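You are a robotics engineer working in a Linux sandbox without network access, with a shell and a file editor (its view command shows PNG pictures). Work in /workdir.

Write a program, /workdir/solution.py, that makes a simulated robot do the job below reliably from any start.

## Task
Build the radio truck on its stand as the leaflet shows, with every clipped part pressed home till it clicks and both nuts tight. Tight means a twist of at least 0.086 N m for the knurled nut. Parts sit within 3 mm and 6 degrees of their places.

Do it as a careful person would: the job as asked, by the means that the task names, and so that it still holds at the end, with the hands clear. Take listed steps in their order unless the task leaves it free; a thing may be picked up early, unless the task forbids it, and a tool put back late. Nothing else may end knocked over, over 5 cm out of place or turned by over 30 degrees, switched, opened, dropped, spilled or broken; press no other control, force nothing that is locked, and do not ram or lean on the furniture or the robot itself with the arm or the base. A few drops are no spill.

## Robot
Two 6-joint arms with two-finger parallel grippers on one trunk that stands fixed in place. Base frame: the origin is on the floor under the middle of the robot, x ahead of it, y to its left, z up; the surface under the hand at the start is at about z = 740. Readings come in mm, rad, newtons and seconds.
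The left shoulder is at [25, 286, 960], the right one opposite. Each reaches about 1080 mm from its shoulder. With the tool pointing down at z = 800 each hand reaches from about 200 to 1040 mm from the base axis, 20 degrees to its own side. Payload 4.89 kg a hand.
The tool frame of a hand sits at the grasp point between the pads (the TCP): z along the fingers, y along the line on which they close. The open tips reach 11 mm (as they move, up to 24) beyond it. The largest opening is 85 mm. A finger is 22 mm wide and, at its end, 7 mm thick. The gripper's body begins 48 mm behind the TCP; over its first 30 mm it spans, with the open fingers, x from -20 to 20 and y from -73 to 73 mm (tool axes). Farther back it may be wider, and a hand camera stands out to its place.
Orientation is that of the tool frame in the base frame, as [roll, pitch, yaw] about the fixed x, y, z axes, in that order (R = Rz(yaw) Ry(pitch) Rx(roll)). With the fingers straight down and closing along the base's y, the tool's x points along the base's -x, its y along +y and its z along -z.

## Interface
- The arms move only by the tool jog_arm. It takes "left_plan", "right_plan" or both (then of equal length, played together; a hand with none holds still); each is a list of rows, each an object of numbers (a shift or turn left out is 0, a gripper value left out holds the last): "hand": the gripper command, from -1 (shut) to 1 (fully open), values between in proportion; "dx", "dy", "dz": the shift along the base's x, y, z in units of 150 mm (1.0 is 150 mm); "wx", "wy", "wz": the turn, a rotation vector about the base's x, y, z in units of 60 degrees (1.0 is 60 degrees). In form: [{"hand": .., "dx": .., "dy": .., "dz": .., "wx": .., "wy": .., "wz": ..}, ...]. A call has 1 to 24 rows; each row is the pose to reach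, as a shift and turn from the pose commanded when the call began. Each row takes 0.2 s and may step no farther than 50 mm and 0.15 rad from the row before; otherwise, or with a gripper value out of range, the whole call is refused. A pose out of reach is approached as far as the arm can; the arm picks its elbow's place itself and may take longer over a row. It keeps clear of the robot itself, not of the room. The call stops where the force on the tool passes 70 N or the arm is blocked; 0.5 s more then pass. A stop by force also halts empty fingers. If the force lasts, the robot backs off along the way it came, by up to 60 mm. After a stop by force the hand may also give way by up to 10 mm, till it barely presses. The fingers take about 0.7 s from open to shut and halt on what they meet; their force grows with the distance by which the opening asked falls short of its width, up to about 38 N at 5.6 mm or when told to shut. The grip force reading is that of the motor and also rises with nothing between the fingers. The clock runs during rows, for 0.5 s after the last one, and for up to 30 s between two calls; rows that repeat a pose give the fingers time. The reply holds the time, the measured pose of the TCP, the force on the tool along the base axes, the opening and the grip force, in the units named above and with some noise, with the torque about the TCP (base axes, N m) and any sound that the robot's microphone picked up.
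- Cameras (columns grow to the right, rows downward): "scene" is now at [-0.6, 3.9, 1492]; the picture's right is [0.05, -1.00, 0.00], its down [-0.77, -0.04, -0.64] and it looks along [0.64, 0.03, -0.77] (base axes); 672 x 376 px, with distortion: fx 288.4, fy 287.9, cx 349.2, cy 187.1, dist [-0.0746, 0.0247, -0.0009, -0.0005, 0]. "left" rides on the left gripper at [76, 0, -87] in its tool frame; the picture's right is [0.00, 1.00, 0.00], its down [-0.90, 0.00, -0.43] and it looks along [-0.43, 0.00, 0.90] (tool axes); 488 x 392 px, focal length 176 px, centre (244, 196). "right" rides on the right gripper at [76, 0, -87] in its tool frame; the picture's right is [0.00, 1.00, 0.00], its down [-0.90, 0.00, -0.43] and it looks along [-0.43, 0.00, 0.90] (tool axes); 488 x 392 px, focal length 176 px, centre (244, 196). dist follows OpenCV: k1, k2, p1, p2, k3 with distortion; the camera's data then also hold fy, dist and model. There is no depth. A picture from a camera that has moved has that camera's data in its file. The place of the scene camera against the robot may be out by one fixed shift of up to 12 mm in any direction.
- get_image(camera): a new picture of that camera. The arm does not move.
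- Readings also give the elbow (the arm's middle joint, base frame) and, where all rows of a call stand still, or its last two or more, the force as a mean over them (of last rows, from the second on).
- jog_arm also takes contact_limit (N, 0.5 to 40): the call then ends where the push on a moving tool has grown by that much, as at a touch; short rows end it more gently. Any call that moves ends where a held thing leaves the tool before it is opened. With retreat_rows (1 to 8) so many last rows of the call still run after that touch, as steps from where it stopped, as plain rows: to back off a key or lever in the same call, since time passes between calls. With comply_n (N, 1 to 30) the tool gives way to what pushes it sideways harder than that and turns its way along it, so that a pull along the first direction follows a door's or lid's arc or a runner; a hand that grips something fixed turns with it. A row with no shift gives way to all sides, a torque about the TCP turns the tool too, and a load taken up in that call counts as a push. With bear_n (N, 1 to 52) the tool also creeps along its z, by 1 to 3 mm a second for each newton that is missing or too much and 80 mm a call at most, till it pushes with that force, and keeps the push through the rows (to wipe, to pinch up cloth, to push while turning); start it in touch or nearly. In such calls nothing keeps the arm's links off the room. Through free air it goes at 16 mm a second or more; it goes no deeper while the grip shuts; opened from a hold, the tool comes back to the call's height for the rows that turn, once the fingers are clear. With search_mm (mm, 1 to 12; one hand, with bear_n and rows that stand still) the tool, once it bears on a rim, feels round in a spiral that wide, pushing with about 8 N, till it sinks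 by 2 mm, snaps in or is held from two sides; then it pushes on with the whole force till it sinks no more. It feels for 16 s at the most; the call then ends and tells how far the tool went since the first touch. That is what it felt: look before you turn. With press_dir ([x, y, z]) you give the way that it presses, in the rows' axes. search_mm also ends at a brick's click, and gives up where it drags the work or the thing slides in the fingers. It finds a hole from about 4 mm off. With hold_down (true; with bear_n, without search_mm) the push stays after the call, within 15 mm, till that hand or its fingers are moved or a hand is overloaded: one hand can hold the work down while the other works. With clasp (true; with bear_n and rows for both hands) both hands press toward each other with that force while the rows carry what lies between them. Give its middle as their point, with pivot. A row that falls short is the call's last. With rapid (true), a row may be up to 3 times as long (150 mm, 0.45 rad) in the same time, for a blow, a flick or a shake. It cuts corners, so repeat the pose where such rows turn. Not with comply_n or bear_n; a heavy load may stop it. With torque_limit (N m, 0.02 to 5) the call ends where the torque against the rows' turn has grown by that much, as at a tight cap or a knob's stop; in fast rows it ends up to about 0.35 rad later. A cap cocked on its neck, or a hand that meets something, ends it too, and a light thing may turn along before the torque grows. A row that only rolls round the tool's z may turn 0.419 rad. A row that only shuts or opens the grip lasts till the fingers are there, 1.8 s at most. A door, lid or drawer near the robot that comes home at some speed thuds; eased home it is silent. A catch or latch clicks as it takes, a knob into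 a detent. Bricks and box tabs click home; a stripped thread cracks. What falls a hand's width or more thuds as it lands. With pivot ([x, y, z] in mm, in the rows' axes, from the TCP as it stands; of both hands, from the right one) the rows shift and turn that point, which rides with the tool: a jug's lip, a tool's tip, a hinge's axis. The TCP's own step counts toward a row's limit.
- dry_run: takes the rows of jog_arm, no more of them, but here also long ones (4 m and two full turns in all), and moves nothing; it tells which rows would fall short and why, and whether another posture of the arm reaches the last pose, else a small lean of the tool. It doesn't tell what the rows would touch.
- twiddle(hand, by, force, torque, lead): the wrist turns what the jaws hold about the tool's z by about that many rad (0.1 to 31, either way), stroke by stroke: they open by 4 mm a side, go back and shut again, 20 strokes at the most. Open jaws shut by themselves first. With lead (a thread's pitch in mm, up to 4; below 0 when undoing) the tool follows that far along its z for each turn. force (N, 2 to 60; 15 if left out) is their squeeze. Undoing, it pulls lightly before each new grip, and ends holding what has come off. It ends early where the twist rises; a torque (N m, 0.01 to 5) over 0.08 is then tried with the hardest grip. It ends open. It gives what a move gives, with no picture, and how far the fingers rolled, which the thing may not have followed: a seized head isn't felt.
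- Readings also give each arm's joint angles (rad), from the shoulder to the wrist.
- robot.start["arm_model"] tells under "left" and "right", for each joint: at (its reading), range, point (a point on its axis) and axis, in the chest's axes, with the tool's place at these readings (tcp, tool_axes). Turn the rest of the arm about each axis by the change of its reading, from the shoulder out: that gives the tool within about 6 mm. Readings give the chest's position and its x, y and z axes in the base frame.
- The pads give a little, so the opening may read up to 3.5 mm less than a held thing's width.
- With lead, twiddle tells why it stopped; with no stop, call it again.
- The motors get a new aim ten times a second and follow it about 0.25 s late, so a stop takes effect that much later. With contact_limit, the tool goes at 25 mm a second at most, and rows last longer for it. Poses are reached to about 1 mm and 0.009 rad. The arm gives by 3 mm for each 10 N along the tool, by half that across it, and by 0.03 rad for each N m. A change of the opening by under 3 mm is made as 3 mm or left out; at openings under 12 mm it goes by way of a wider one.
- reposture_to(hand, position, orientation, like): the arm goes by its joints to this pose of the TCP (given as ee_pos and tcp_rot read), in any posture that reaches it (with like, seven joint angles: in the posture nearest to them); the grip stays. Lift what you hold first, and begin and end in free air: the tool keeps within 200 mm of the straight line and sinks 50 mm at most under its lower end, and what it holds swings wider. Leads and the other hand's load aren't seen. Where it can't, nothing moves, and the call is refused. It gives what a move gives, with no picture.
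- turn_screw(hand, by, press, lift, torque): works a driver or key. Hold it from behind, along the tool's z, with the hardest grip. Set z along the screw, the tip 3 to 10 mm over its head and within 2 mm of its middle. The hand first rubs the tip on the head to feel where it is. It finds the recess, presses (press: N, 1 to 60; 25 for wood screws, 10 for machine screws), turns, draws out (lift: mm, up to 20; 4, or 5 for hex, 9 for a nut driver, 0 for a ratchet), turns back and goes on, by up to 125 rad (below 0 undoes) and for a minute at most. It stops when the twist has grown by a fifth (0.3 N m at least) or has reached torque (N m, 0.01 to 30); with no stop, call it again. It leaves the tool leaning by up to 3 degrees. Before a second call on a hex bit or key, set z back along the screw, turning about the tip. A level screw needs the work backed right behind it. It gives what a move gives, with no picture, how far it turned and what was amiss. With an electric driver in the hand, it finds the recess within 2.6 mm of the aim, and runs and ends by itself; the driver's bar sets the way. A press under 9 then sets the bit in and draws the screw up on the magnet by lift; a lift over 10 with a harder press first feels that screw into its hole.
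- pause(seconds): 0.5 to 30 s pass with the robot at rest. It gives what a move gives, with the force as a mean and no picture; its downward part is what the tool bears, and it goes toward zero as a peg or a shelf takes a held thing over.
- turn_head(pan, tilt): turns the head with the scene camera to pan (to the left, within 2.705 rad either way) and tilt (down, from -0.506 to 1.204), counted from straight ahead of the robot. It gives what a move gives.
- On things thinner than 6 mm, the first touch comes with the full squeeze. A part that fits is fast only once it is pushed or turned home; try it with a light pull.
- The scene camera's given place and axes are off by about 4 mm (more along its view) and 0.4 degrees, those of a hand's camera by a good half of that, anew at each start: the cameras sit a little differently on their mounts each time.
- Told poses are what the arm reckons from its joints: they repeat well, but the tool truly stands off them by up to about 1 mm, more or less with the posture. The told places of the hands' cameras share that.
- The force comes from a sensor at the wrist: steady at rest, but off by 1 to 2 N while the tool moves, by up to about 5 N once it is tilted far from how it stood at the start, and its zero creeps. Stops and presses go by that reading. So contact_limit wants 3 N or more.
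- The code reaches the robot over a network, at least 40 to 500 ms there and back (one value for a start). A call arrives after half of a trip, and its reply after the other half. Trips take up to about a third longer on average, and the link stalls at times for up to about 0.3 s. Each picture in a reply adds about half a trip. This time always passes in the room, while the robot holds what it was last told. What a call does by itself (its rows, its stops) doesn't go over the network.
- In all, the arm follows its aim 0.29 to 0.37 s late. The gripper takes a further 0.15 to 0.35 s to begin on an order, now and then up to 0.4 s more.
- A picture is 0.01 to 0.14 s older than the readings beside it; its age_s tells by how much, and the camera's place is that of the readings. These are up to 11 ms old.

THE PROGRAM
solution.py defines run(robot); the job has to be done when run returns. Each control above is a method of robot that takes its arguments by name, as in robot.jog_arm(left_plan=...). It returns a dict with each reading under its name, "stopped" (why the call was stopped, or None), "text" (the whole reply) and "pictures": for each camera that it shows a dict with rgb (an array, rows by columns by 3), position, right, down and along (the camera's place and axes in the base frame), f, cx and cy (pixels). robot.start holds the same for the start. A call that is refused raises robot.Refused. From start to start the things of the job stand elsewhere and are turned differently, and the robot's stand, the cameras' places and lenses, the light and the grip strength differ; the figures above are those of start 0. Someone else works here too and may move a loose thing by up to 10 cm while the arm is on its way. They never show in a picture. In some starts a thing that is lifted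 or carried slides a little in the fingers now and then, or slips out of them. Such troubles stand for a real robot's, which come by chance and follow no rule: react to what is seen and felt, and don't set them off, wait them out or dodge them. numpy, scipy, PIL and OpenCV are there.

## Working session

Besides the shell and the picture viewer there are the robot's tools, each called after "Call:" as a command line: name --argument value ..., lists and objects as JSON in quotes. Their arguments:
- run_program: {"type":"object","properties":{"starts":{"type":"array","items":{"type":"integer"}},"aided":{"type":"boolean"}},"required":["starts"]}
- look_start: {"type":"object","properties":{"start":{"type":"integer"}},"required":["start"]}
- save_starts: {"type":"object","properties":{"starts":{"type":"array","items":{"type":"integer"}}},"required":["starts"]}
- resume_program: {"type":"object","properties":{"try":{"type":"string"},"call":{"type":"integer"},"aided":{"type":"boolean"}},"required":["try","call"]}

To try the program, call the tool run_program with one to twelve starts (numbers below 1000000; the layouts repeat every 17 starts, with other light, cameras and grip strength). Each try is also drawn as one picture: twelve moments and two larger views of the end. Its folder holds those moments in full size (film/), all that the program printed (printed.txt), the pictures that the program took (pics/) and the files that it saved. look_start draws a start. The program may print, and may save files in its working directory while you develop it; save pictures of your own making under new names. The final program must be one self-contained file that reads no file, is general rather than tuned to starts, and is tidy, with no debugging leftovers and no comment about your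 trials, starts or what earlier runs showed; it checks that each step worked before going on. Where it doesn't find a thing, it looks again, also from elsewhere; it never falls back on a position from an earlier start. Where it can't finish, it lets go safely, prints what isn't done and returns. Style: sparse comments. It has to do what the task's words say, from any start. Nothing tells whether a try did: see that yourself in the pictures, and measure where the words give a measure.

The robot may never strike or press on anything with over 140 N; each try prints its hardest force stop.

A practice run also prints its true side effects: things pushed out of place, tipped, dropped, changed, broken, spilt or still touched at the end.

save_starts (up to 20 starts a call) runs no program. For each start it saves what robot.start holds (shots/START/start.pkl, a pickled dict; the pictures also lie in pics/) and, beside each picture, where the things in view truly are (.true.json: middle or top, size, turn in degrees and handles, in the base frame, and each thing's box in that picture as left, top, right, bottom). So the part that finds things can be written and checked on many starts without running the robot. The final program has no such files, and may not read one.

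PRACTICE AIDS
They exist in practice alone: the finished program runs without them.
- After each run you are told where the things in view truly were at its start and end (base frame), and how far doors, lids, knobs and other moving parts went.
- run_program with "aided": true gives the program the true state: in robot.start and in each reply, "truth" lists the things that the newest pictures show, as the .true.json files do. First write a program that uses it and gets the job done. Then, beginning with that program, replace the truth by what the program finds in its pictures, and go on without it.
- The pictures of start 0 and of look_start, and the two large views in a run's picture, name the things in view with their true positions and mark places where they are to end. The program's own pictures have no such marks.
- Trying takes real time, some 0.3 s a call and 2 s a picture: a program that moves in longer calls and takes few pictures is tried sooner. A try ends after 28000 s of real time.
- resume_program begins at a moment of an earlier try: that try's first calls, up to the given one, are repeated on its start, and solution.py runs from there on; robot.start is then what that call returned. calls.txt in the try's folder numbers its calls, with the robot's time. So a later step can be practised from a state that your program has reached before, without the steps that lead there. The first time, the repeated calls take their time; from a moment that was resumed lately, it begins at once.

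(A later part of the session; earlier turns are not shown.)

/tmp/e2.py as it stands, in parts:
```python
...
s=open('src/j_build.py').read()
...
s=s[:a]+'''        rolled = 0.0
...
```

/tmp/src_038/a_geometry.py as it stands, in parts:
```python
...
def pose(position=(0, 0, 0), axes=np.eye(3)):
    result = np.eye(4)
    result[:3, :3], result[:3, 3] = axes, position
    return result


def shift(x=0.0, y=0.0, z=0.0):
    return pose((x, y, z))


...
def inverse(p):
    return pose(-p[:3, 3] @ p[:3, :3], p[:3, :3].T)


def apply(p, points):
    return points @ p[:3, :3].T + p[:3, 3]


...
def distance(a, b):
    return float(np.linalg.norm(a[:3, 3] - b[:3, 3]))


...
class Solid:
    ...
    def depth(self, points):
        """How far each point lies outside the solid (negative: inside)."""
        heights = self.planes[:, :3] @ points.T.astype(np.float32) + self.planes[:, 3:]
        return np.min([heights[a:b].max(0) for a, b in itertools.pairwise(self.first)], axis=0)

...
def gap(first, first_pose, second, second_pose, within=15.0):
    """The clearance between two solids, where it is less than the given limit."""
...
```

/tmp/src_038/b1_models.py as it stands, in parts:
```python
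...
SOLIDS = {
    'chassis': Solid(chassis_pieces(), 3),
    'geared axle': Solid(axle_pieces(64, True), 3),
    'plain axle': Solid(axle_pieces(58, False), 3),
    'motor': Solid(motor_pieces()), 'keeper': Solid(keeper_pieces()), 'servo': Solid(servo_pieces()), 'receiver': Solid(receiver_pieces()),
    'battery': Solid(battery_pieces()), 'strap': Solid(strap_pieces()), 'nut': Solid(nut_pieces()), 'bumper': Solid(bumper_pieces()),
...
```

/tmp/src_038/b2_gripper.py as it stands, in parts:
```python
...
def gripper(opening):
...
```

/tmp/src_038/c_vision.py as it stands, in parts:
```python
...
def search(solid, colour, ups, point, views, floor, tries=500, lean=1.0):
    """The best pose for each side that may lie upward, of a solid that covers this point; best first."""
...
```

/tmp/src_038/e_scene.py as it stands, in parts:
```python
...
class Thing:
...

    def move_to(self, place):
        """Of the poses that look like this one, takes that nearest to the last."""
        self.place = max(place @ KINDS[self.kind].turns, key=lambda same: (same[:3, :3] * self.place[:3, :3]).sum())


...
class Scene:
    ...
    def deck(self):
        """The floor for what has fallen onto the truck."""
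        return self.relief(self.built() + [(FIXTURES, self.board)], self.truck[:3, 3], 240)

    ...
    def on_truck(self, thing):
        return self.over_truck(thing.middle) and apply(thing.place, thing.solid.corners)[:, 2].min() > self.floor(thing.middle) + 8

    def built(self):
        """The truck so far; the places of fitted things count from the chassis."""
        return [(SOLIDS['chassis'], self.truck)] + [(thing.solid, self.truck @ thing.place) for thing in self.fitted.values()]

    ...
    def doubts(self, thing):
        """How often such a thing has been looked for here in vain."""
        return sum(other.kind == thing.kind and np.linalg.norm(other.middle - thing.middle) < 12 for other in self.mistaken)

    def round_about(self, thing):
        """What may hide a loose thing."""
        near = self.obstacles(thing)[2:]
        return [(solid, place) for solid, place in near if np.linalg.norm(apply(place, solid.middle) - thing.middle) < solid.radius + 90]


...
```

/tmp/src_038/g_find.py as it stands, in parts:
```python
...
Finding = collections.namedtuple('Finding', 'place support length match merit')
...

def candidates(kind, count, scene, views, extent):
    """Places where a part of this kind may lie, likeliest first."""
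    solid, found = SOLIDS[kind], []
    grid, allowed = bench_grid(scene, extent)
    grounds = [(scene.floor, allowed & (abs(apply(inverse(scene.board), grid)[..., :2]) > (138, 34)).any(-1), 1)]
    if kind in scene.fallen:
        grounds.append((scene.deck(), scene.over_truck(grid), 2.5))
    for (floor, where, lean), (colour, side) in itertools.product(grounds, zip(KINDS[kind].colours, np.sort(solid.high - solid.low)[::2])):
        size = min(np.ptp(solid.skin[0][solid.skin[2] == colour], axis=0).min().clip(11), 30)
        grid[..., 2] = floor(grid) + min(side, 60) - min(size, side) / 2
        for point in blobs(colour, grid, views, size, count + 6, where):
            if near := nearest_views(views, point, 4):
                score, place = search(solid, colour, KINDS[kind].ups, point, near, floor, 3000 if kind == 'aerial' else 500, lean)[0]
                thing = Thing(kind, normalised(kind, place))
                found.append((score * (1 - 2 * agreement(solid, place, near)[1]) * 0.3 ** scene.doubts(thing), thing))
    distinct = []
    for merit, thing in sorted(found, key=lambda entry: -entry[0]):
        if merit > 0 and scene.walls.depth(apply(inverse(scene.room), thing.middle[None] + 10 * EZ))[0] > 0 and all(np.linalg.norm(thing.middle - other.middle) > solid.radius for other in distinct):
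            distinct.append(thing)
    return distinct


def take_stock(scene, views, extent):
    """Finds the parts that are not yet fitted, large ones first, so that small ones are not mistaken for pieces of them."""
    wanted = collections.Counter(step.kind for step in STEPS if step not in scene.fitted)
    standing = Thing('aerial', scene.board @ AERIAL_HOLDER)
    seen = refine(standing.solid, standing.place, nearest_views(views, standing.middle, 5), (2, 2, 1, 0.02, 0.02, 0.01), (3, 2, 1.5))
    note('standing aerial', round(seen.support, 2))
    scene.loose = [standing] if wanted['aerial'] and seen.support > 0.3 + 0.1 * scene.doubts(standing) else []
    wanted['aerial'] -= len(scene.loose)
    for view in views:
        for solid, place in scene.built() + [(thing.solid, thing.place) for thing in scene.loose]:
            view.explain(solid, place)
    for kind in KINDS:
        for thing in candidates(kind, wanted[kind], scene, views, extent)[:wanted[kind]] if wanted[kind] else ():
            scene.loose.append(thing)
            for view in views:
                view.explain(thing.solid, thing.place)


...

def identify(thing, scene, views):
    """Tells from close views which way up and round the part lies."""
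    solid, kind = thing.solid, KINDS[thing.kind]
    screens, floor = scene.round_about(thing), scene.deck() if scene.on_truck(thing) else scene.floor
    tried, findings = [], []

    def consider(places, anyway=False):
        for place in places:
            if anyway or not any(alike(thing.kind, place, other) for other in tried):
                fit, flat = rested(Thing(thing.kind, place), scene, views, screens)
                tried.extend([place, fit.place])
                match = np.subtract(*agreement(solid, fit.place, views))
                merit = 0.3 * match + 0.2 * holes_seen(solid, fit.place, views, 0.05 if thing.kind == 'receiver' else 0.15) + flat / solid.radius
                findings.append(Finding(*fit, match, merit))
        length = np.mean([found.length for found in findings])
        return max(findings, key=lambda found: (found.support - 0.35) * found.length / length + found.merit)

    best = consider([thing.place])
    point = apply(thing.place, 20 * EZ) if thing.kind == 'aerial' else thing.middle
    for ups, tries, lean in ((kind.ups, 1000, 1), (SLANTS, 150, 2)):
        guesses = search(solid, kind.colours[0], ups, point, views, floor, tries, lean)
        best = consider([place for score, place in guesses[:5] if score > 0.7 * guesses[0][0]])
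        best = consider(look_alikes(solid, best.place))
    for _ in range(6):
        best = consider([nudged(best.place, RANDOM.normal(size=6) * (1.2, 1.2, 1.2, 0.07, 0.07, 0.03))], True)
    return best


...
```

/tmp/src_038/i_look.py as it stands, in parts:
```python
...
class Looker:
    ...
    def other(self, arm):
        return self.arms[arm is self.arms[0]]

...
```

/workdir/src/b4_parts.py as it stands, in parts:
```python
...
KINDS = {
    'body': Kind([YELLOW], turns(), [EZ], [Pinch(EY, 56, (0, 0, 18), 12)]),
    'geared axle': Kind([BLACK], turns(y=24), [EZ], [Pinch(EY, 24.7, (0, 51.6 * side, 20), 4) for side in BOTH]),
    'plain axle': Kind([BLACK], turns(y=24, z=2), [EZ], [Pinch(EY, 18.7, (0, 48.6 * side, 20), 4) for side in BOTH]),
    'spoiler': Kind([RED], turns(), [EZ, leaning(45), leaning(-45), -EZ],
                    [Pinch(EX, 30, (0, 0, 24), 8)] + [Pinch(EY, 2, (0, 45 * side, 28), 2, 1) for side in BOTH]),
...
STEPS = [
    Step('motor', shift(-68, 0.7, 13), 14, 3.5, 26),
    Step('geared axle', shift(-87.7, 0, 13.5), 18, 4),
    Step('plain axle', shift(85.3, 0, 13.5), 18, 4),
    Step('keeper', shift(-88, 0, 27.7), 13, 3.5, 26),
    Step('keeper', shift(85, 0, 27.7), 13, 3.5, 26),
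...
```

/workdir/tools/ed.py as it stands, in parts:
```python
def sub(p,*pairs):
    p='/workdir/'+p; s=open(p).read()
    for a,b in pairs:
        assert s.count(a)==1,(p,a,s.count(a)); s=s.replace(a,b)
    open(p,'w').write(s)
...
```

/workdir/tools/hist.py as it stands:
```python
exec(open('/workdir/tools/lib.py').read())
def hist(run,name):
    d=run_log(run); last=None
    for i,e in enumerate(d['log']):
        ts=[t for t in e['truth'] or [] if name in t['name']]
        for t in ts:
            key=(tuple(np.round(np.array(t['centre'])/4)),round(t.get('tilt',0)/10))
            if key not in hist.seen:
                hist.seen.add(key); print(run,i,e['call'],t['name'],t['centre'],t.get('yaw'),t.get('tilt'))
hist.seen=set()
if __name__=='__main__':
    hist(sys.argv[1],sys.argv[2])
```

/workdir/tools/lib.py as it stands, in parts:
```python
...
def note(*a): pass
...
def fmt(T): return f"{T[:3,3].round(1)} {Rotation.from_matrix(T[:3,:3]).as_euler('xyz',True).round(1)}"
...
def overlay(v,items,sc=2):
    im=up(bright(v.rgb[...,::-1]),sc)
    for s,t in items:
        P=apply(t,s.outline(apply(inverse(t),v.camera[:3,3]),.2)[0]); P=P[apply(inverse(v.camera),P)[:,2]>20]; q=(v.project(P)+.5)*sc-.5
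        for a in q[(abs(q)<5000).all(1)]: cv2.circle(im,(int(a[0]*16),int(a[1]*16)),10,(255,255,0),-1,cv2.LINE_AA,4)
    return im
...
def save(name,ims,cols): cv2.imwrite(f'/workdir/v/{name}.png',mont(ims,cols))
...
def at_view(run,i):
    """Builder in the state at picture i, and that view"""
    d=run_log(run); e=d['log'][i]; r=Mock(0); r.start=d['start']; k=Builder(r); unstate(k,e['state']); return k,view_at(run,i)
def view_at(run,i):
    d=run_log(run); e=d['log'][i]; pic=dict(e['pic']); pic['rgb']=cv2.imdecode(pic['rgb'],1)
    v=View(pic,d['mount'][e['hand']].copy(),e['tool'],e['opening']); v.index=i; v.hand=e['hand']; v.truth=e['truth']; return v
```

```bash
cd /workdir; cat src/b2_gripper.py; cat > /tmp/a.py <<'E'
from lib import *
k,v=at_view('043_start131',175); sc=k.scene
st=[t for t in sc.loose if t.kind=='stopper']; ae=[t for t in sc.loose if t.kind=='aerial'][0]
tool=v.tool@shift(z=40)
print(fmt(inverse(sc.room)@tool), fmt(inverse(sc.room)@ae.place), v.opening)
for back in (0,12,30,40):
  for o in (14,21,28): print(back,o,round(gap(gripper(o),tool@shift(z=-back),ae.solid,ae.place),1),end=' | ')
print()
for up in (0,10,25,50): print(up,round(gap(gripper(14),shift(z=up)@tool,ae.solid,ae.place),1))
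save('a',[overlay(view_at('043_start131',i),[(ae.solid,ae.place)],2) for i in (174,175)],2)
E
OMP_NUM_THREADS=1 PYTHONPATH=tools python /tmp/a.py; python tools/hist.py 043_start131 "aerial tube"
```

```text
# ---------------------------------------------------------------- the gripper, in the tool frame

def finger_tip(opening):
    return np.sqrt(57.5 ** 2 - (opening / 2 - 5.65) ** 2) - 33


@functools.cache
def gripper(opening):
    def link(half_x, joints, side):
        ring = np.radians(np.arange(22.5, 360, 45))
        return hull([(x, side * (y + 6.3 * np.cos(a)), z + 6.3 * np.sin(a)) for x in (-half_x, half_x) for y, z in joints for a in ring], BLACK)

    pad, tip = opening / 2, finger_tip(opening)
    swung = 0.51 - np.arcsin((pad - 5.65) / 57.5)
    inner, outer, crank = (pad + 7.5, tip - 44.5), (pad + 25.5, tip - 51), (30.6 + 32 * np.cos(swung), -83.5 + 32 * np.sin(swung))
    pieces = []
    for side in BOTH:
        pieces += [box(11, sided((pad, pad + 7), side), (tip - 37.5, tip), BLACK),
                   hull([(x, side * (pad + y), tip - z) for x in (-7, 7) for y, z in ((7, 6), (13, 9), (14.5, 44), (7, 44))], BLACK),
                   link(13.5, (inner, outer), side), link(17, (inner, (13.2, -77.5)), side), link(16, (outer, crank), side)]
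    pieces += [hull([(a * x, b * y, z) for a in BOTH for b in BOTH for x, y, z in ((13, 21, -48), (18, 38, -66), (20, 42, -100))], BLACK),
               tube('z', (0, 0), (-200, -95), 40, BLACK, 12), box((-57, -36), 17, (-123, -84), BLACK),
               hull([(x, y, z) for y in (-16, 16) for x, z in ((38, -125), (38, -112), (62, -90), (90, -77), (100, -98), (70, -112))], BLACK)]
    return Solid(pieces, 6)


PADS = Solid([box((-11.3, 10.7), sided((42.6, 49.6), side), (-26.5, 10), BLACK) for side in BOTH], 1)Traceback (most recent call last):
  File "/tmp/a.py", line 1, in <module>
    from lib import *
  File "/workdir/tools/lib.py", line 2, in <module>
    from m import *
  File "/workdir/tools/m.py", line 1, in <module>
    import cv2,sys,numpy as np
ModuleNotFoundError: No module named 'cv2'
```

View /workdir/v/a.png

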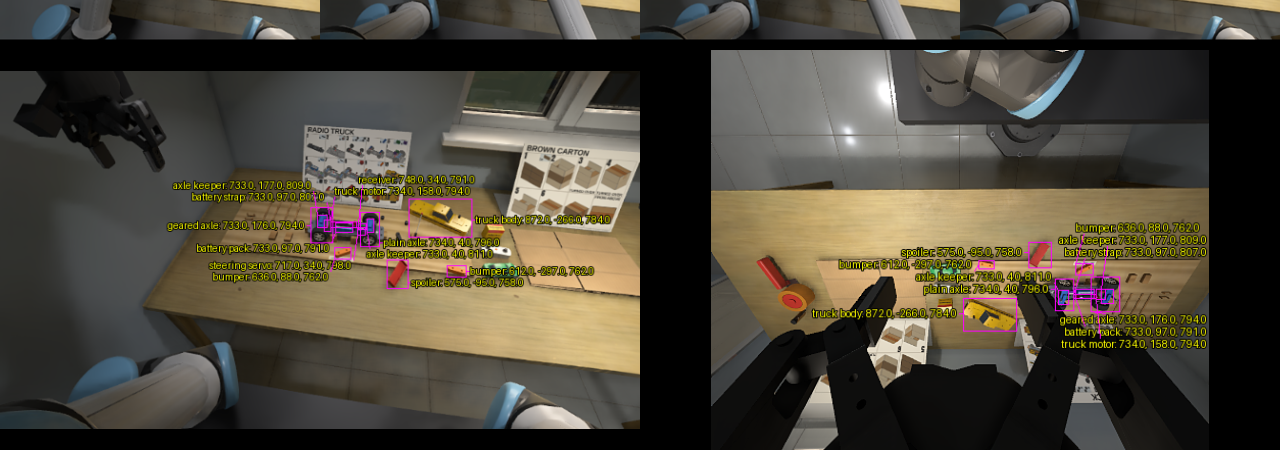

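```bash
cd /workdir; echo $PYTHONPATH; OMP_NUM_THREADS=1 PYTHONPATH=$PYTHONPATH:tools python /tmp/a.py; python tools/hist.py 043_start131 "aerial tube"
```

```text
  File "/tmp/a.py", line 5, in <module>
    print(fmt(inverse(sc.room)@tool), fmt(inverse(sc.room)@ae.place), v.opening)
                                                                      ^^^^^^^^^
AttributeError: 'View' object has no attribute 'opening'
```

View /workdir/v/a.png

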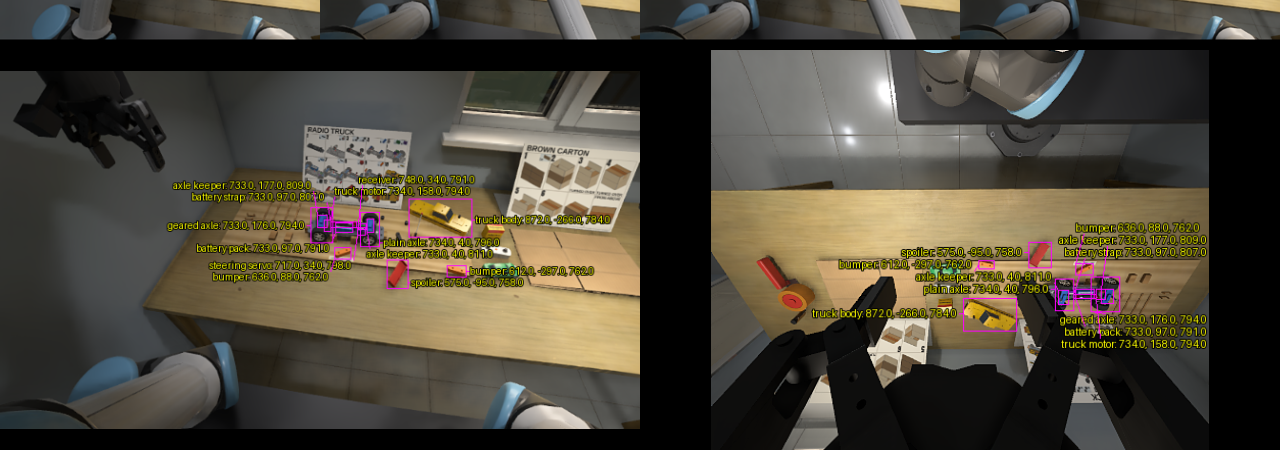

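```bash
cd /workdir; sed -i 's/, v.opening)/)/' /tmp/a.py; cat > /workdir/tools/py <<'E'
#!/bin/bash
OMP_NUM_THREADS=1 PYTHONPATH=$PYTHONPATH:/workdir/tools exec python "$@"
E
chmod +x tools/py; tools/py /tmp/a.py; python tools/hist.py 043_start131 "aerial tube"; grep -E "^\[(9[2-9][0-9]|1[01][0-9][0-9])\]" runs/043_start131/notes.txt | grep -E "aerial|SURVEY" | cut -c1-200
```

```text
[250.1 -17.4   2. ] [179.6 -15.1  81. ] [256.4  17.  -26.1] [ 0.1 -0.   1.6]
0 14 5.9 | 0 21 5.9 | 0 28 5.9 | 12 14 14.9 | 12 21 14.9 | 12 28 14.9 | 30 14 15.0 | 30 21 15.0 | 30 28 15.0 | 40 14 15.0 | 40 21 15.0 | 40 28 15.0 | 
0 5.9
10 12.3
25 11.7
50 13.4
[957] ======== checkpoint 16 aerial cpu 224
[966] examine aerial [182, 183, 184] [244.6 17.9 98. ] [180. 0. 0.5] s0.12 m-0.98 moved 11.9
[1055] standing aerial 0.1
[1055] SURVEY 185 213 [('spoiler', [339, -148, -8]), ('lamp bar', [206, -181, -34]), ('aerial', [233, -65, -23])]
[1066] examine aerial [214, 215, 216] [214.5 -125. -20.4] [95. -80.7 158.1] s0.85 m0.79 moved 1.7
[1066] -- mount aerial right [-21.9 0. 34.3] [180. 45. 180.] 8.2 17.1
[1081] held 218 aerial [-0.1 0.1 0. -0.1 0.1 0.1] s0.80 l59 [0.7 0.9] first 0.00
```

```bash
cd /workdir; grep -n "def aerial_pieces" -A3 src/b1_models.py; grep -n "obstacles(" src/*.py | cut -c1-170; sed -n 1,286p src/c_vision.py | grep -n "def \|^class " 
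```

```text
126:def aerial_pieces():
127-    return [post(0, 0, [(0, 2), (13, 2)], WHITE), post(0, 0, [(13, 4.1), (29, 4.1)], BLACK), post(0, 0, [(29, 1.6), (118.5, 1.6)], WHITE),
128-            post(0, 0, [(118.5, 2.5), (125, 2.5)], RED)]
129-
src/e_scene.py:81:    def obstacles(self, without=None):
src/e_scene.py:91:        near = self.obstacles(thing)[2:]
src/e_scene.py:119:    tall = [(solid, place) for solid, place in scene.obstacles() if top(solid, place) > balls[:, 2].min() - 70]
src/e_scene.py:141:    obstacles = scene.obstacles()
src/h_grasp.py:88:    obstacles, kind = scene.obstacles(thing), thing.kind
src/h_grasp.py:189:    obstacles = scene.obstacles()
src/i_look.py:33:        return not arm.shuns(tool) and clearance(gripper(85), tool, self.scene.obstacles()) > 12 and arm_clearance(arm, tool, self.scene) > 5
src/j_build.py:185:        costs = [stance_cost(arm, tool, 0, 0, scene, scene.obstacles(), EZ) + distance(arm.aim, tool) / 100 for arm, tool in stances]
src/j_build.py:204:        others = [(solid, place) for solid, place in scene.obstacles() if np.linalg.norm(place[:3, 3] - centre) > 1]
src/j_build.py:235:        tool = min(tools, key=lambda tool: stance_cost(helper, tool, 0, 0, scene, scene.obstacles(), EZ))
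22:def sample(image, pixels):
29:class View:
32:    def __init__(self, picture, mount, tool, opening):
46:    def camera(self):
50:    def tones(self):
53:    def pixels(self, local):
56:    def project(self, points):
59:    def cells(self, pixels):
63:    def sees(self, points):
67:    def evidence(self):
80:    def shades(self):
92:    def draw(self, solid, place, margin=0):
103:    def explain(self, solid, place):
111:def nearest_views(views, point, count):
118:def likeness(solid, axes, places, views, count):
133:def settle(solid, axes, places, floor):
139:def climb(solid, axes, places, views, spread, floor=None, rounds=10):
155:def search(solid, colour, ups, point, views, floor, tries=500, lean=1.0):
169:def blobs(colour, grid, views, size, count, allowed=True):
184:def agreement(solid, place, views):
198:def holes_seen(solid, place, views, dark):
219:def find_edges(solid, place, view, reach, screens=()):
255:def refine(solid, place, views, spread=(20, 20, 20, 0.5, 0.5, 0.5), reaches=(4, 3, 3, 2, 2, 1.5), screens=(), calibrate=False,
```

```bash
cd /workdir; tools/py - <<'E'
from ed import sub, cut
sub('src/g_find.py',
("""def identify(thing, scene, views):
    \"\"\"Tells from close views which way up and round the part lies.\"\"\"
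    solid, kind = thing.solid, KINDS[thing.kind]
    screens, floor = scene.round_about(thing), scene.deck() if scene.on_truck(thing) else scene.floor
    tried, findings = [], []
""", """def identify(thing, scene, views, instead=None):
    \"\"\"Tells from close views which way up and round the part lies, or how one of another kind would lie in its place.\"\"\"
    screens, floor = scene.round_about(thing), scene.deck() if scene.on_truck(thing) else scene.floor
    if instead:
        thing = Thing(instead, thing.place @ pose(thing.solid.middle - SOLIDS[instead].middle))
    solid, kind, tried, findings = thing.solid, KINDS[thing.kind], [], []
"""),
("* 0.3 ** scene.doubts(thing), thing))", "* 0.3 ** scene.doubts(thing) * (1 + any(thing.resembles(other) for other in known)), thing))"),
("def candidates(kind, count, scene, views, extent):\n    \"\"\"Places where a part of this kind may lie, likeliest first.\"\"\"", "def candidates(kind, count, scene, views, extent, known):\n    \"\"\"Places where a part of this kind may lie, likeliest first; those known from before count double.\"\"\""),
("candidates(kind, wanted[kind], scene, views, extent)", "candidates(kind, wanted[kind], scene, views, extent, known)"),
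("    wanted = collections.Counter(step.kind for step in STEPS if step not in scene.fitted)\n", "    wanted, known = scene.wanted(), scene.loose\n"),
)
open('/workdir/src/g_find.py','a').write('''

def outdone(thing, found, scene, views):
    """Whether a part of another kind, as large or larger and of the same colour, fits the views of this place better."""
    middle = apply(found.place, thing.solid.middle)[None]
    for kind in scene.wanted() if found.support < 0.7 else ():
        if kind not in (thing.kind, 'aerial') and KINDS[kind].colours == KINDS[thing.kind].colours and 0.9 * thing.solid.radius < SOLIDS[kind].radius:
            rival = identify(thing, scene, views, kind)
            note('rival', kind, f's{rival.support:.2f} m{rival.match:.2f} l{rival.length:.0f}', round(SOLIDS[kind].depth(apply(inverse(rival.place), middle))[0], 1))
            if rival.support > found.support + 0.08 and rival.match > found.match - 0.1 and SOLIDS[kind].depth(apply(inverse(rival.place), middle))[0] < 2:
                return True
    return False
''')
sub('src/e_scene.py',
("""        return sum(other.kind == thing.kind and np.linalg.norm(other.middle - thing.middle) < 12 for other in self.mistaken)
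""", """        return sum(map(thing.resembles, self.mistaken))
"""),
("""    def move_to(self, place):""", """    def resembles(self, other):
        return self.kind == other.kind and np.linalg.norm(self.middle - other.middle) < 12

    def move_to(self, place):"""),
("""    def built(self):""", """    def wanted(self):
        return collections.Counter(step.kind for step in STEPS if step not in self.fitted)

    def built(self):"""))
E
cat > /tmp/rival.py <<'E'
from lib import *
import re,lib
out=[]
lib.note=lambda *a: out.append(' '.join(map(str,a)))
for run in sys.argv[1:]:
    for l in open(f'/workdir/runs/{run}/notes.txt'):
        m=re.search(r'examine (\D+) \[([\d, ]+)\] \[(.*?)\] \[(.*?)\] s(\S+) m(\S+)',l)
        if not m or m[1] not in ('stopper','nut','lamp bar','strap','keeper','plain axle','geared axle','battery') or not 0.3<float(m[5])<0.7: continue
        idx=list(map(int,m[2].split(','))); k,_=at_view(run,idx[-1]); sc=k.scene; views=[view_at(run,i) for i in idx]
        place=sc.room@pose(list(map(float,m[3].split())),Rotation.from_euler('xyz',list(map(float,m[4].split())),True).as_matrix())
        th=min((t for t in sc.loose if t.kind==m[1]),key=lambda t:distance(t.place,place))
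        out.clear(); t0=time.time(); r=outdone(th,Finding(place,float(m[5]),0,float(m[6]),0),sc,views)
        if out: print(run[4:],idx[0],m[1],m[5],m[6],'OUT' if r else '', f'{time.time()-t0:.0f}s',' |'.join(o[5:] for o in out),flush=True)
        if run.endswith('138') and idx[0]>115: break
E
(tools/py /tmp/rival.py 043_start134 043_start127 043_start129 043_start130 043_start131 > /tmp/r1.txt 2>&1 &  tools/py /tmp/rival.py 043_start138 043_start132 043_start133 043_start135 043_start139 043_start140 043_start143 > /tmp/r2.txt 2>&1; wait); cat /tmp/r1.txt /tmp/r2.txt | cut -c1-200
```

```text
start134 76 geared axle 0.57 0.78  2s  plain axle s0.43 m0.59 l793 -4.4
start134 135 nut 0.68 0.74  2s  spoiler s0.17 m-0.82 l270 0.7
start134 140 nut 0.68 0.76  2s  spoiler s0.14 m-0.81 l347 0.9
start134 176 stopper 0.50 0.41 OUT 2s  lamp bar s0.69 m0.40 l266 -4.7
start134 181 stopper 0.52 0.43 OUT 2s  lamp bar s0.71 m0.50 l290 -4.8
start134 186 stopper 0.51 0.38 OUT 2s  lamp bar s0.73 m0.64 l295 -5.2
start134 191 stopper 0.56 0.28 OUT 2s  lamp bar s0.75 m0.56 l274 -5.1
start134 195 stopper 0.57 0.42 OUT 2s  lamp bar s0.72 m0.50 l287 -5.1
start134 198 stopper 0.51 0.44 OUT 2s  lamp bar s0.70 m0.48 l277 -4.8
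start134 203 stopper 0.51 0.40 OUT 2s  lamp bar s0.72 m0.55 l291 -5.1
start134 208 stopper 0.54 0.26 OUT 2s  lamp bar s0.73 m0.55 l282 -5.2
start134 212 stopper 0.53 0.32 OUT 2s  lamp bar s0.72 m0.65 l303 -4.2
start134 215 stopper 0.52 0.36 OUT 2s  lamp bar s0.73 m0.47 l296 -5.0
start134 220 stopper 0.48 0.37 OUT 2s  lamp bar s0.74 m0.55 l275 -5.0
start134 225 stopper 0.51 0.35 OUT 2s  lamp bar s0.74 m0.31 l279 -4.9
start134 230 stopper 0.51 -0.57  2s  lamp bar s0.25 m-0.86 l190 -5.2
start127 42 geared axle 0.55 0.66  2s  plain axle s0.41 m0.45 l769 -4.3
start127 64 keeper 0.63 0.87  1s  battery s0.36 m0.07 l317 -7.0
start127 69 keeper 0.66 0.94  1s  battery s0.38 m0.34 l261 -7.3
start127 106 nut 0.60 0.70  2s  spoiler s0.08 m-0.83 l285 6.3
start129 47 geared axle 0.56 0.76  2s  plain axle s0.43 m0.55 l791 -4.5
start129 59 keeper 0.66 0.93  1s  battery s0.43 m0.25 l227 -5.0
start129 64 keeper 0.69 0.91  1s  battery s0.38 m0.27 l240 -6.1
start129 96 nut 0.60 0.69  2s  spoiler s0.12 m-0.81 l358 5.9
start129 101 nut 0.60 0.68  2s  spoiler s0.16 m-0.80 l356 3.9
start130 47 geared axle 0.53 0.71  2s  plain axle s0.39 m0.53 l805 -4.5
start130 59 keeper 0.68 0.93  2s  battery s0.30 m0.44 l212 -8.1
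start130 64 keeper 0.68 0.94  1s  battery s0.37 m0.45 l226 -8.5
start130 111 nut 0.66 0.74  2s  spoiler s0.14 m-0.85 l205 11.3
start130 116 nut 0.66 0.72  2s  spoiler s0.08 m-0.82 l543 6.2
start131 36 nut 0.68 0.77  2s  spoiler s0.12 m-0.88 l116 9.8
start131 41 geared axle 0.58 0.74  2s  plain axle s0.42 m0.51 l746 -4.5
start131 47 nut 0.62 0.66  3s  spoiler s0.12 m-0.78 l398 -0.4
start138 42 geared axle 0.58 0.74  2s  plain axle s0.44 m0.55 l760 -4.5
start138 76 geared axle 0.42 0.39 OUT 2s  plain axle s0.55 m0.72 l807 -4.4
start138 109 geared axle 0.41 0.41 OUT 2s  plain axle s0.56 m0.73 l818 -4.4
start138 113 geared axle 0.42 0.38 OUT 2s  plain axle s0.57 m0.74 l775 -4.5
start138 117 geared axle 0.42 0.40 OUT 2s  plain axle s0.56 m0.73 l820 -4.4
start132 48 geared axle 0.60 0.78  2s  plain axle s0.44 m0.59 l768 -4.4
start132 68 keeper 0.69 0.92  2s  battery s0.44 m0.36 l282 -7.2
start133 71 geared axle 0.53 0.72  2s  plain axle s0.40 m0.53 l804 -4.5
start133 82 strap 0.69 0.68  3s  plain axle s0.19 m-0.14 l679 8.7
start133 93 keeper 0.64 0.93  2s  battery s0.49 m0.21 l178 -2.8
start133 98 keeper 0.62 0.87  1s  battery s0.39 m0.20 l205 -7.5
start133 135 nut 0.57 0.72  2s  spoiler s0.24 m-0.83 l131 3.6
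start133 140 nut 0.59 0.74  2s  spoiler s0.14 m-0.83 l288 9.6
start133 167 stopper 0.69 0.67  2s  lamp bar s0.26 m-0.43 l174 -4.2
start135 52 geared axle 0.57 0.72  2s  plain axle s0.43 m0.57 l770 -4.5
start135 69 keeper 0.67 0.82  1s  battery s0.31 m0.08 l202 -8.2
start135 74 keeper 0.63 0.87  2s  battery s0.44 m0.28 l214 -7.2
start135 116 nut 0.61 0.59  2s  spoiler s0.10 m-0.83 l348 8.6
start135 121 nut 0.67 0.77  2s  spoiler s0.20 m-0.79 l478 3.6
start139 40 geared axle 0.55 0.76  2s  plain axle s0.41 m0.54 l743 -4.6
start139 57 keeper 0.68 0.93  1s  battery s0.43 m0.29 l231 -5.1
start139 94 nut 0.68 0.72  2s  spoiler s0.09 m-0.85 l517 3.2
start139 99 nut 0.67 0.73  2s  spoiler s0.18 m-0.82 l585 8.3
start140 38 strap 0.63 0.52  6s  geared axle s0.20 m-0.19 l580 21.5 | plain axle s0.23 m-0.18 l646 35.7
start140 43 stopper 0.65 0.29  11s  geared axle s0.18 m-0.14 l687 30.1 | plain axle s0.18 m-0.17 l668 63.4 | strap s0.29 m-0.05 l278 20.3 | lamp bar s0.17 m-0.64 l266 -5.1
start140 48 geared axle 0.46 0.67  2s  plain axle s0.35 m0.54 l763 -4.5
start140 65 keeper 0.58 0.90  1s  battery s0.40 m0.36 l205 -7.8
start140 70 keeper 0.56 0.91  1s  battery s0.38 m0.33 l230 -6.0
start140 104 keeper 0.57 0.93  1s  battery s0.33 m0.35 l221 -6.8
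start140 109 keeper 0.48 0.90  1s  battery s0.37 m0.19 l225 -7.9
start140 114 keeper 0.54 0.81  1s  battery s0.23 m0.16 l216 -6.4
start140 202 stopper 0.65 0.38  2s  lamp bar s0.18 m-0.58 l200 -5.2
start143 42 geared axle 0.62 0.84  2s  plain axle s0.46 m0.62 l764 -4.4
```

```bash
cd /workdir; wc -l src/*.py; cat tools/build.py; cat src/i_look.py
```

```text
   213 src/a_geometry.py
   138 src/b1_models.py
    29 src/b2_gripper.py
    36 src/b3_bench.py
    74 src/b4_parts.py
   286 src/c_vision.py
   167 src/d_arm.py
   169 src/e_scene.py
   159 src/g_find.py
   196 src/h_grasp.py
   182 src/i_look.py
   385 src/j_build.py
    12 src/z_run.py
  2046 total
import sys,glob
parts=[open(f).read() for f in sorted(glob.glob('/workdir/src/[a-y]*.py'))]
if len(sys.argv)>1: parts+=[open('/workdir/dev/rec.py').read()]+[open(f'/workdir/dev/{n}.py').read() for n in sys.argv[1:]]
else: parts.append(open('/workdir/src/z_run.py').read())
open('/workdir/solution.py','w').write(''.join(parts))
compile(''.join(parts),'solution.py','exec')


# ---------------------------------------------------------------- looking

MOST_SURVEYS = 16


class Looker:
    def __init__(self, robot):
        self.sounds = set()
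        self.arms = [Arm(robot, 'left', self.sounds), Arm(robot, 'right', self.sounds)]
        self.scene, self.surveys = None, 0

    def other(self, arm):
        return self.arms[arm is self.arms[0]]

    def park(self, arm):
        if distance(arm.aim, arm.parking) > 5:
            self.go(arm, arm.parking, WIDEST)

    def travel(self, arm, goal, opening=None):
        self.park(self.other(arm))
        self.go(arm, goal, opening, 2)

    def go(self, arm, goal, opening=None, rest=0):
        clear = itertools.islice(ways(arm, self.scene, goal, arm.opening if opening is None else opening), 12)
        way = next(filter(arm.can_follow, clear), None)
        if way is None or arm.follow(way, opening, rest) or distance(arm.tool, goal) > 40:
            arm.balked.append(goal)
            raise Trouble(f'the {arm.name} arm has no clear way' if way is None else f'the {arm.name} arm was stopped on its way')

    def can_stand(self, arm, tool):
        return not arm.shuns(tool) and clearance(gripper(85), tool, self.scene.obstacles()) > 12 and arm_clearance(arm, tool, self.scene) > 5

    def look_from(self, arm, tool):
        self.travel(arm, tool, WIDEST)
        return arm.look()

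    def tour(self, arm, stations):
        """A view from the first pose of each station at which the arm can stand."""
        tools = [next((tool for tool in station if self.can_stand(arm, tool)), None) for station in stations]
        return [self.look_from(arm, tool) for tool in tools if tool is not None]

    def find_truck(self):
        chassis = SOLIDS['chassis']
        table = 740.0
        grid = np.stack(np.meshgrid(np.arange(300, 950, 3.0), np.arange(-450, 450, 3.0), [table - TABLE]), -1)[:, :, 0]
        for x, y in ((480, 200), (400, 170), (560, 260)):
            for arm in self.arms:
                arm.move(at_height(arm.aim, table + 310), WIDEST)
                arm.move(upright((x, y * arm.side, table + 310)), rest=1)
            views = [arm.look() for arm in self.arms]
            places = [search(chassis, GREY, [EZ], point, views, lambda _: table - TABLE + chassis.low[2], 2000, 0)[0][1]
                      for point in blobs(GREY, grid, views, 60, 5)]
            scores = [np.subtract(*agreement(chassis, place, views)) for place in places]
            if max(scores, default=0) > 0.5:
                place = places[np.argmax(scores)]
                return place if place[0, 1] > 0 else place @ turn(EZ, 180)
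        raise Trouble('the chassis is not to be seen')

    def round_truck(self, arm):
        stations = ((-140, 20, 180), (-85, 28, 165), (-30, 0, 260), (25, 15, 185), (80, 28, 165), (135, 0, 200))
        return self.tour(arm, [[viewpoint(self.scene.truck[:3, 3], arm.side * (yaw - less * np.sign(yaw)), tilt, height + more)
                                for more in (0, 60) for less in (0, 15, 30)] for yaw, tilt, height in stations])

    def over_bench(self, arm, varied, wide):
        stations = []
        for row, y in enumerate((-245, -95, 55, 205)[1 - wide:]):
            for x in (90, 245, 400, 555)[:3 + wide][::1 - 2 * (row % 2)]:
                dx, dy, yaw = RANDOM.uniform(-50, 50, 3) * varied
                stations.append([pose(apply(self.scene.room, np.array([share * dx - arm.side * x, y + share * dy, height]))) @
                                 turn(EX, lean * arm.side) @ turn(EZ, share * yaw) @ DOWN
                                 for height in (165, 210) for share in (1, 0) for lean in (0, 10, 20)])
        return self.tour(arm, stations)

    def calibrate(self, arm, views):
        """Views of the chassis from all round place both it and the camera on its mount."""
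        def best_of(guesses, reaches):
            fits = []
            for place, mount in guesses:
                arm.mount[:] = (*mount, 0, 0, 0)
                place = pose((*place[:2, 3], self.scene.table - TABLE), levelled(place)[:3, :3])
                fit = refine(SOLIDS['chassis'], place, views, (9, 9, 0.7, 0.001, 0.001, 0.1), reaches + (4, 3, 3, 2, 2, 2, 1.5), calibrate=True)
                fits.append((fit, arm.mount.copy()))
            return max(fits, key=lambda entry: entry[0].support)

        rough, mount = best_of([(self.scene.truck @ turn(EZ, yaw), (0, 0, z)) for yaw in (0, -2.5, 2.5) for z in (0, -6, 6)], (9, 9, 7, 6, 5))
        rough, mount = best_of([(rough.place @ turn(EZ, yaw), mount[:3]) for yaw in (0, 180)], (7, 5))
        best, arm.mount[:] = best_of([(rough.place, mount[:3] + change) for change in itertools.product((0, -2.5, 2.5), (0, -2.5, 2.5), (0, -4, 4))], (5,))
        self.scene.set_up(best.place)
        note('calibrated', arm.name, fmt(best.place), round(best.support, 2), arm.mount * [1, 1, 1, 57, 57, 57])

    def follow_truck(self, views):
        """Finds the truck again, should its stand have been shifted."""
        scene, assembly = self.scene, self.scene.assembly()
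        best = Fit(scene.truck, 0, 0)
        for x, y in sorted(itertools.product(range(-48, 49, 12), repeat=2), key=np.linalg.norm):
            if best.support < 0.42:
                fit = refine(assembly, scene.truck @ shift(x, y), views[::2], (9, 9, 0.3, 0.001, 0.001, 0.05), (9, 7, 5, 3, 2, 1.5))
                best = max(best, fit, key=lambda fit: fit.support)
        note('followed truck', difference(best.place, scene.truck) * [1, 1, 1, 57, 57, 57], round(best.support, 2))
        if best.support > 0.35:
            scene.truck = best.place
            scene.board = levelled(best.place) if distance(best.place, scene.board) > 3 else scene.board

    def survey(self, wide=False):
        scene, views, first = self.scene, [], not self.surveys
        if self.surveys > MOST_SURVEYS:
            raise Stuck('parts go missing again and again')
        for arm in self.arms[::-1]:
            near = self.round_truck(arm)
            if first:
                self.calibrate(arm, near)
            elif not views:
                self.follow_truck(near)
            views += near + self.over_bench(arm, not first, wide)
        if first:
            scene.room = scene.board = levelled(refine(FIXTURES, scene.board, views, (0.3, 0.3, 0.1, 0.001, 0.001, 0.01), screens=scene.built()).place)
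            find_leaflet(scene, views)
        take_stock(scene, views, 0 if first else 1 + wide)
        self.surveys, scene.stale = self.surveys + 1, False
        note('SURVEY', views[0].index, views[-1].index, [(t.kind, apply(inverse(self.scene.room), t.middle).round().astype(int).tolist()) for t in self.scene.loose])

    def viewpoints(self, arm, thing):
        """Up to three poses that show a thing from close by and from well apart."""
        yaws, tilts, asides, mores = np.array(list(itertools.product(range(-180, 180, 15), (22, 10, 0), (0, -15, 15, -30, 30), (0, 45, 90)))).T
        tools = [viewpoint(thing.middle, yaw, tilt, 135 + 0.6 * thing.solid.radius + more, aside) for yaw, tilt, aside, more in zip(yaws, tilts, asides, mores)]
        eyes = np.array([apply(tool, CAMERA[:3, 3]) for tool in tools])
        sights, screens = unit(eyes - thing.middle), self.scene.round_about(thing)
        costs = 0.5 * (22 - tilts) + 0.4 * abs(asides) + 0.4 * mores + 0.05 * abs(yaws + 20 * arm.side) + RANDOM.uniform(0, 3, len(tools))
        marks = apply(thing.place, thing.solid.skin[0][:40])

        @functools.cache
        def hindrance(index):
            if not self.can_stand(arm, tools[index]):
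                return np.inf
            hidden = [solid.cast(apply(inverse(place), eyes[index]), (marks - eyes[index]) @ place[:3, :3])[0] < 0.98 for solid, place in screens]
            return 60 * np.any(hidden, axis=0).mean()

        chosen, apart = [], np.full(len(tools), 60.0)
        for _ in range(3):
            possible = (index for index in np.argsort(costs - apart) if apart[index] > 15 and np.isfinite(hindrance(index)))
            best = min(itertools.islice(possible, 20), key=lambda index: costs[index] - apart[index] + hindrance(index), default=None)
            if best is not None:
                chosen.append(tools[best])
                apart = np.minimum(apart, np.degrees(np.arccos((sights @ sights[best]).clip(-1, 1))))
        chosen.sort(key=lambda tool: arm.solve(tool)[5])
        return chosen if arm.joints[5] < 0 else chosen[::-1]

    def close_views(self, thing):
        for arm in sorted(self.arms, key=lambda arm: arm.side * (self.scene.truck[1, 3] - thing.middle[1])):
            if len(tools := self.viewpoints(arm, thing)) > 1:
                return [self.look_from(arm, tool) for tool in tools]
        return []

    def examine(self, thing):
        """Tells whether the thing is there, and notes exactly how it and its close neighbours lie."""
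        scene = self.scene
        if not thing.examined:
            views = self.close_views(thing)
            found = views and identify(thing, scene, views)
            note('examine', thing.kind, [v.index for v in views], *([fmt(inverse(scene.room) @ found.place), f's{found.support:.2f} m{found.match:.2f}', 'moved', round(np.linalg.norm(thing.middle - Thing(thing.kind, found.place).middle), 1)] if found else []))
            if found and convincing(thing, found, scene):
                thing.move_to(found.place)
                thing.examined = True
                for other in scene.loose:
                    if not other.examined and gap(thing.solid, thing.place, other.solid, other.place, 45) < 45:
                        if convincing(other, found := identify(other, scene, views), scene):
                            other.move_to(found.place)
            else:
                scene.mistaken.append(thing)
                scene.loose.remove(thing)
        return thing.examined

    def locate(self, kind):
        for attempt in range(6):
            if attempt:
                self.survey(wide=attempt > 1)
            things = [thing for thing in self.scene.loose if thing.kind == kind]
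            if things and self.examine(best := max(things, key=lambda thing: round(uprightness(thing), 1) + 0.01 * thing.examined)):
                return best
        raise Stuck(f'the {kind} is not to be found')
```

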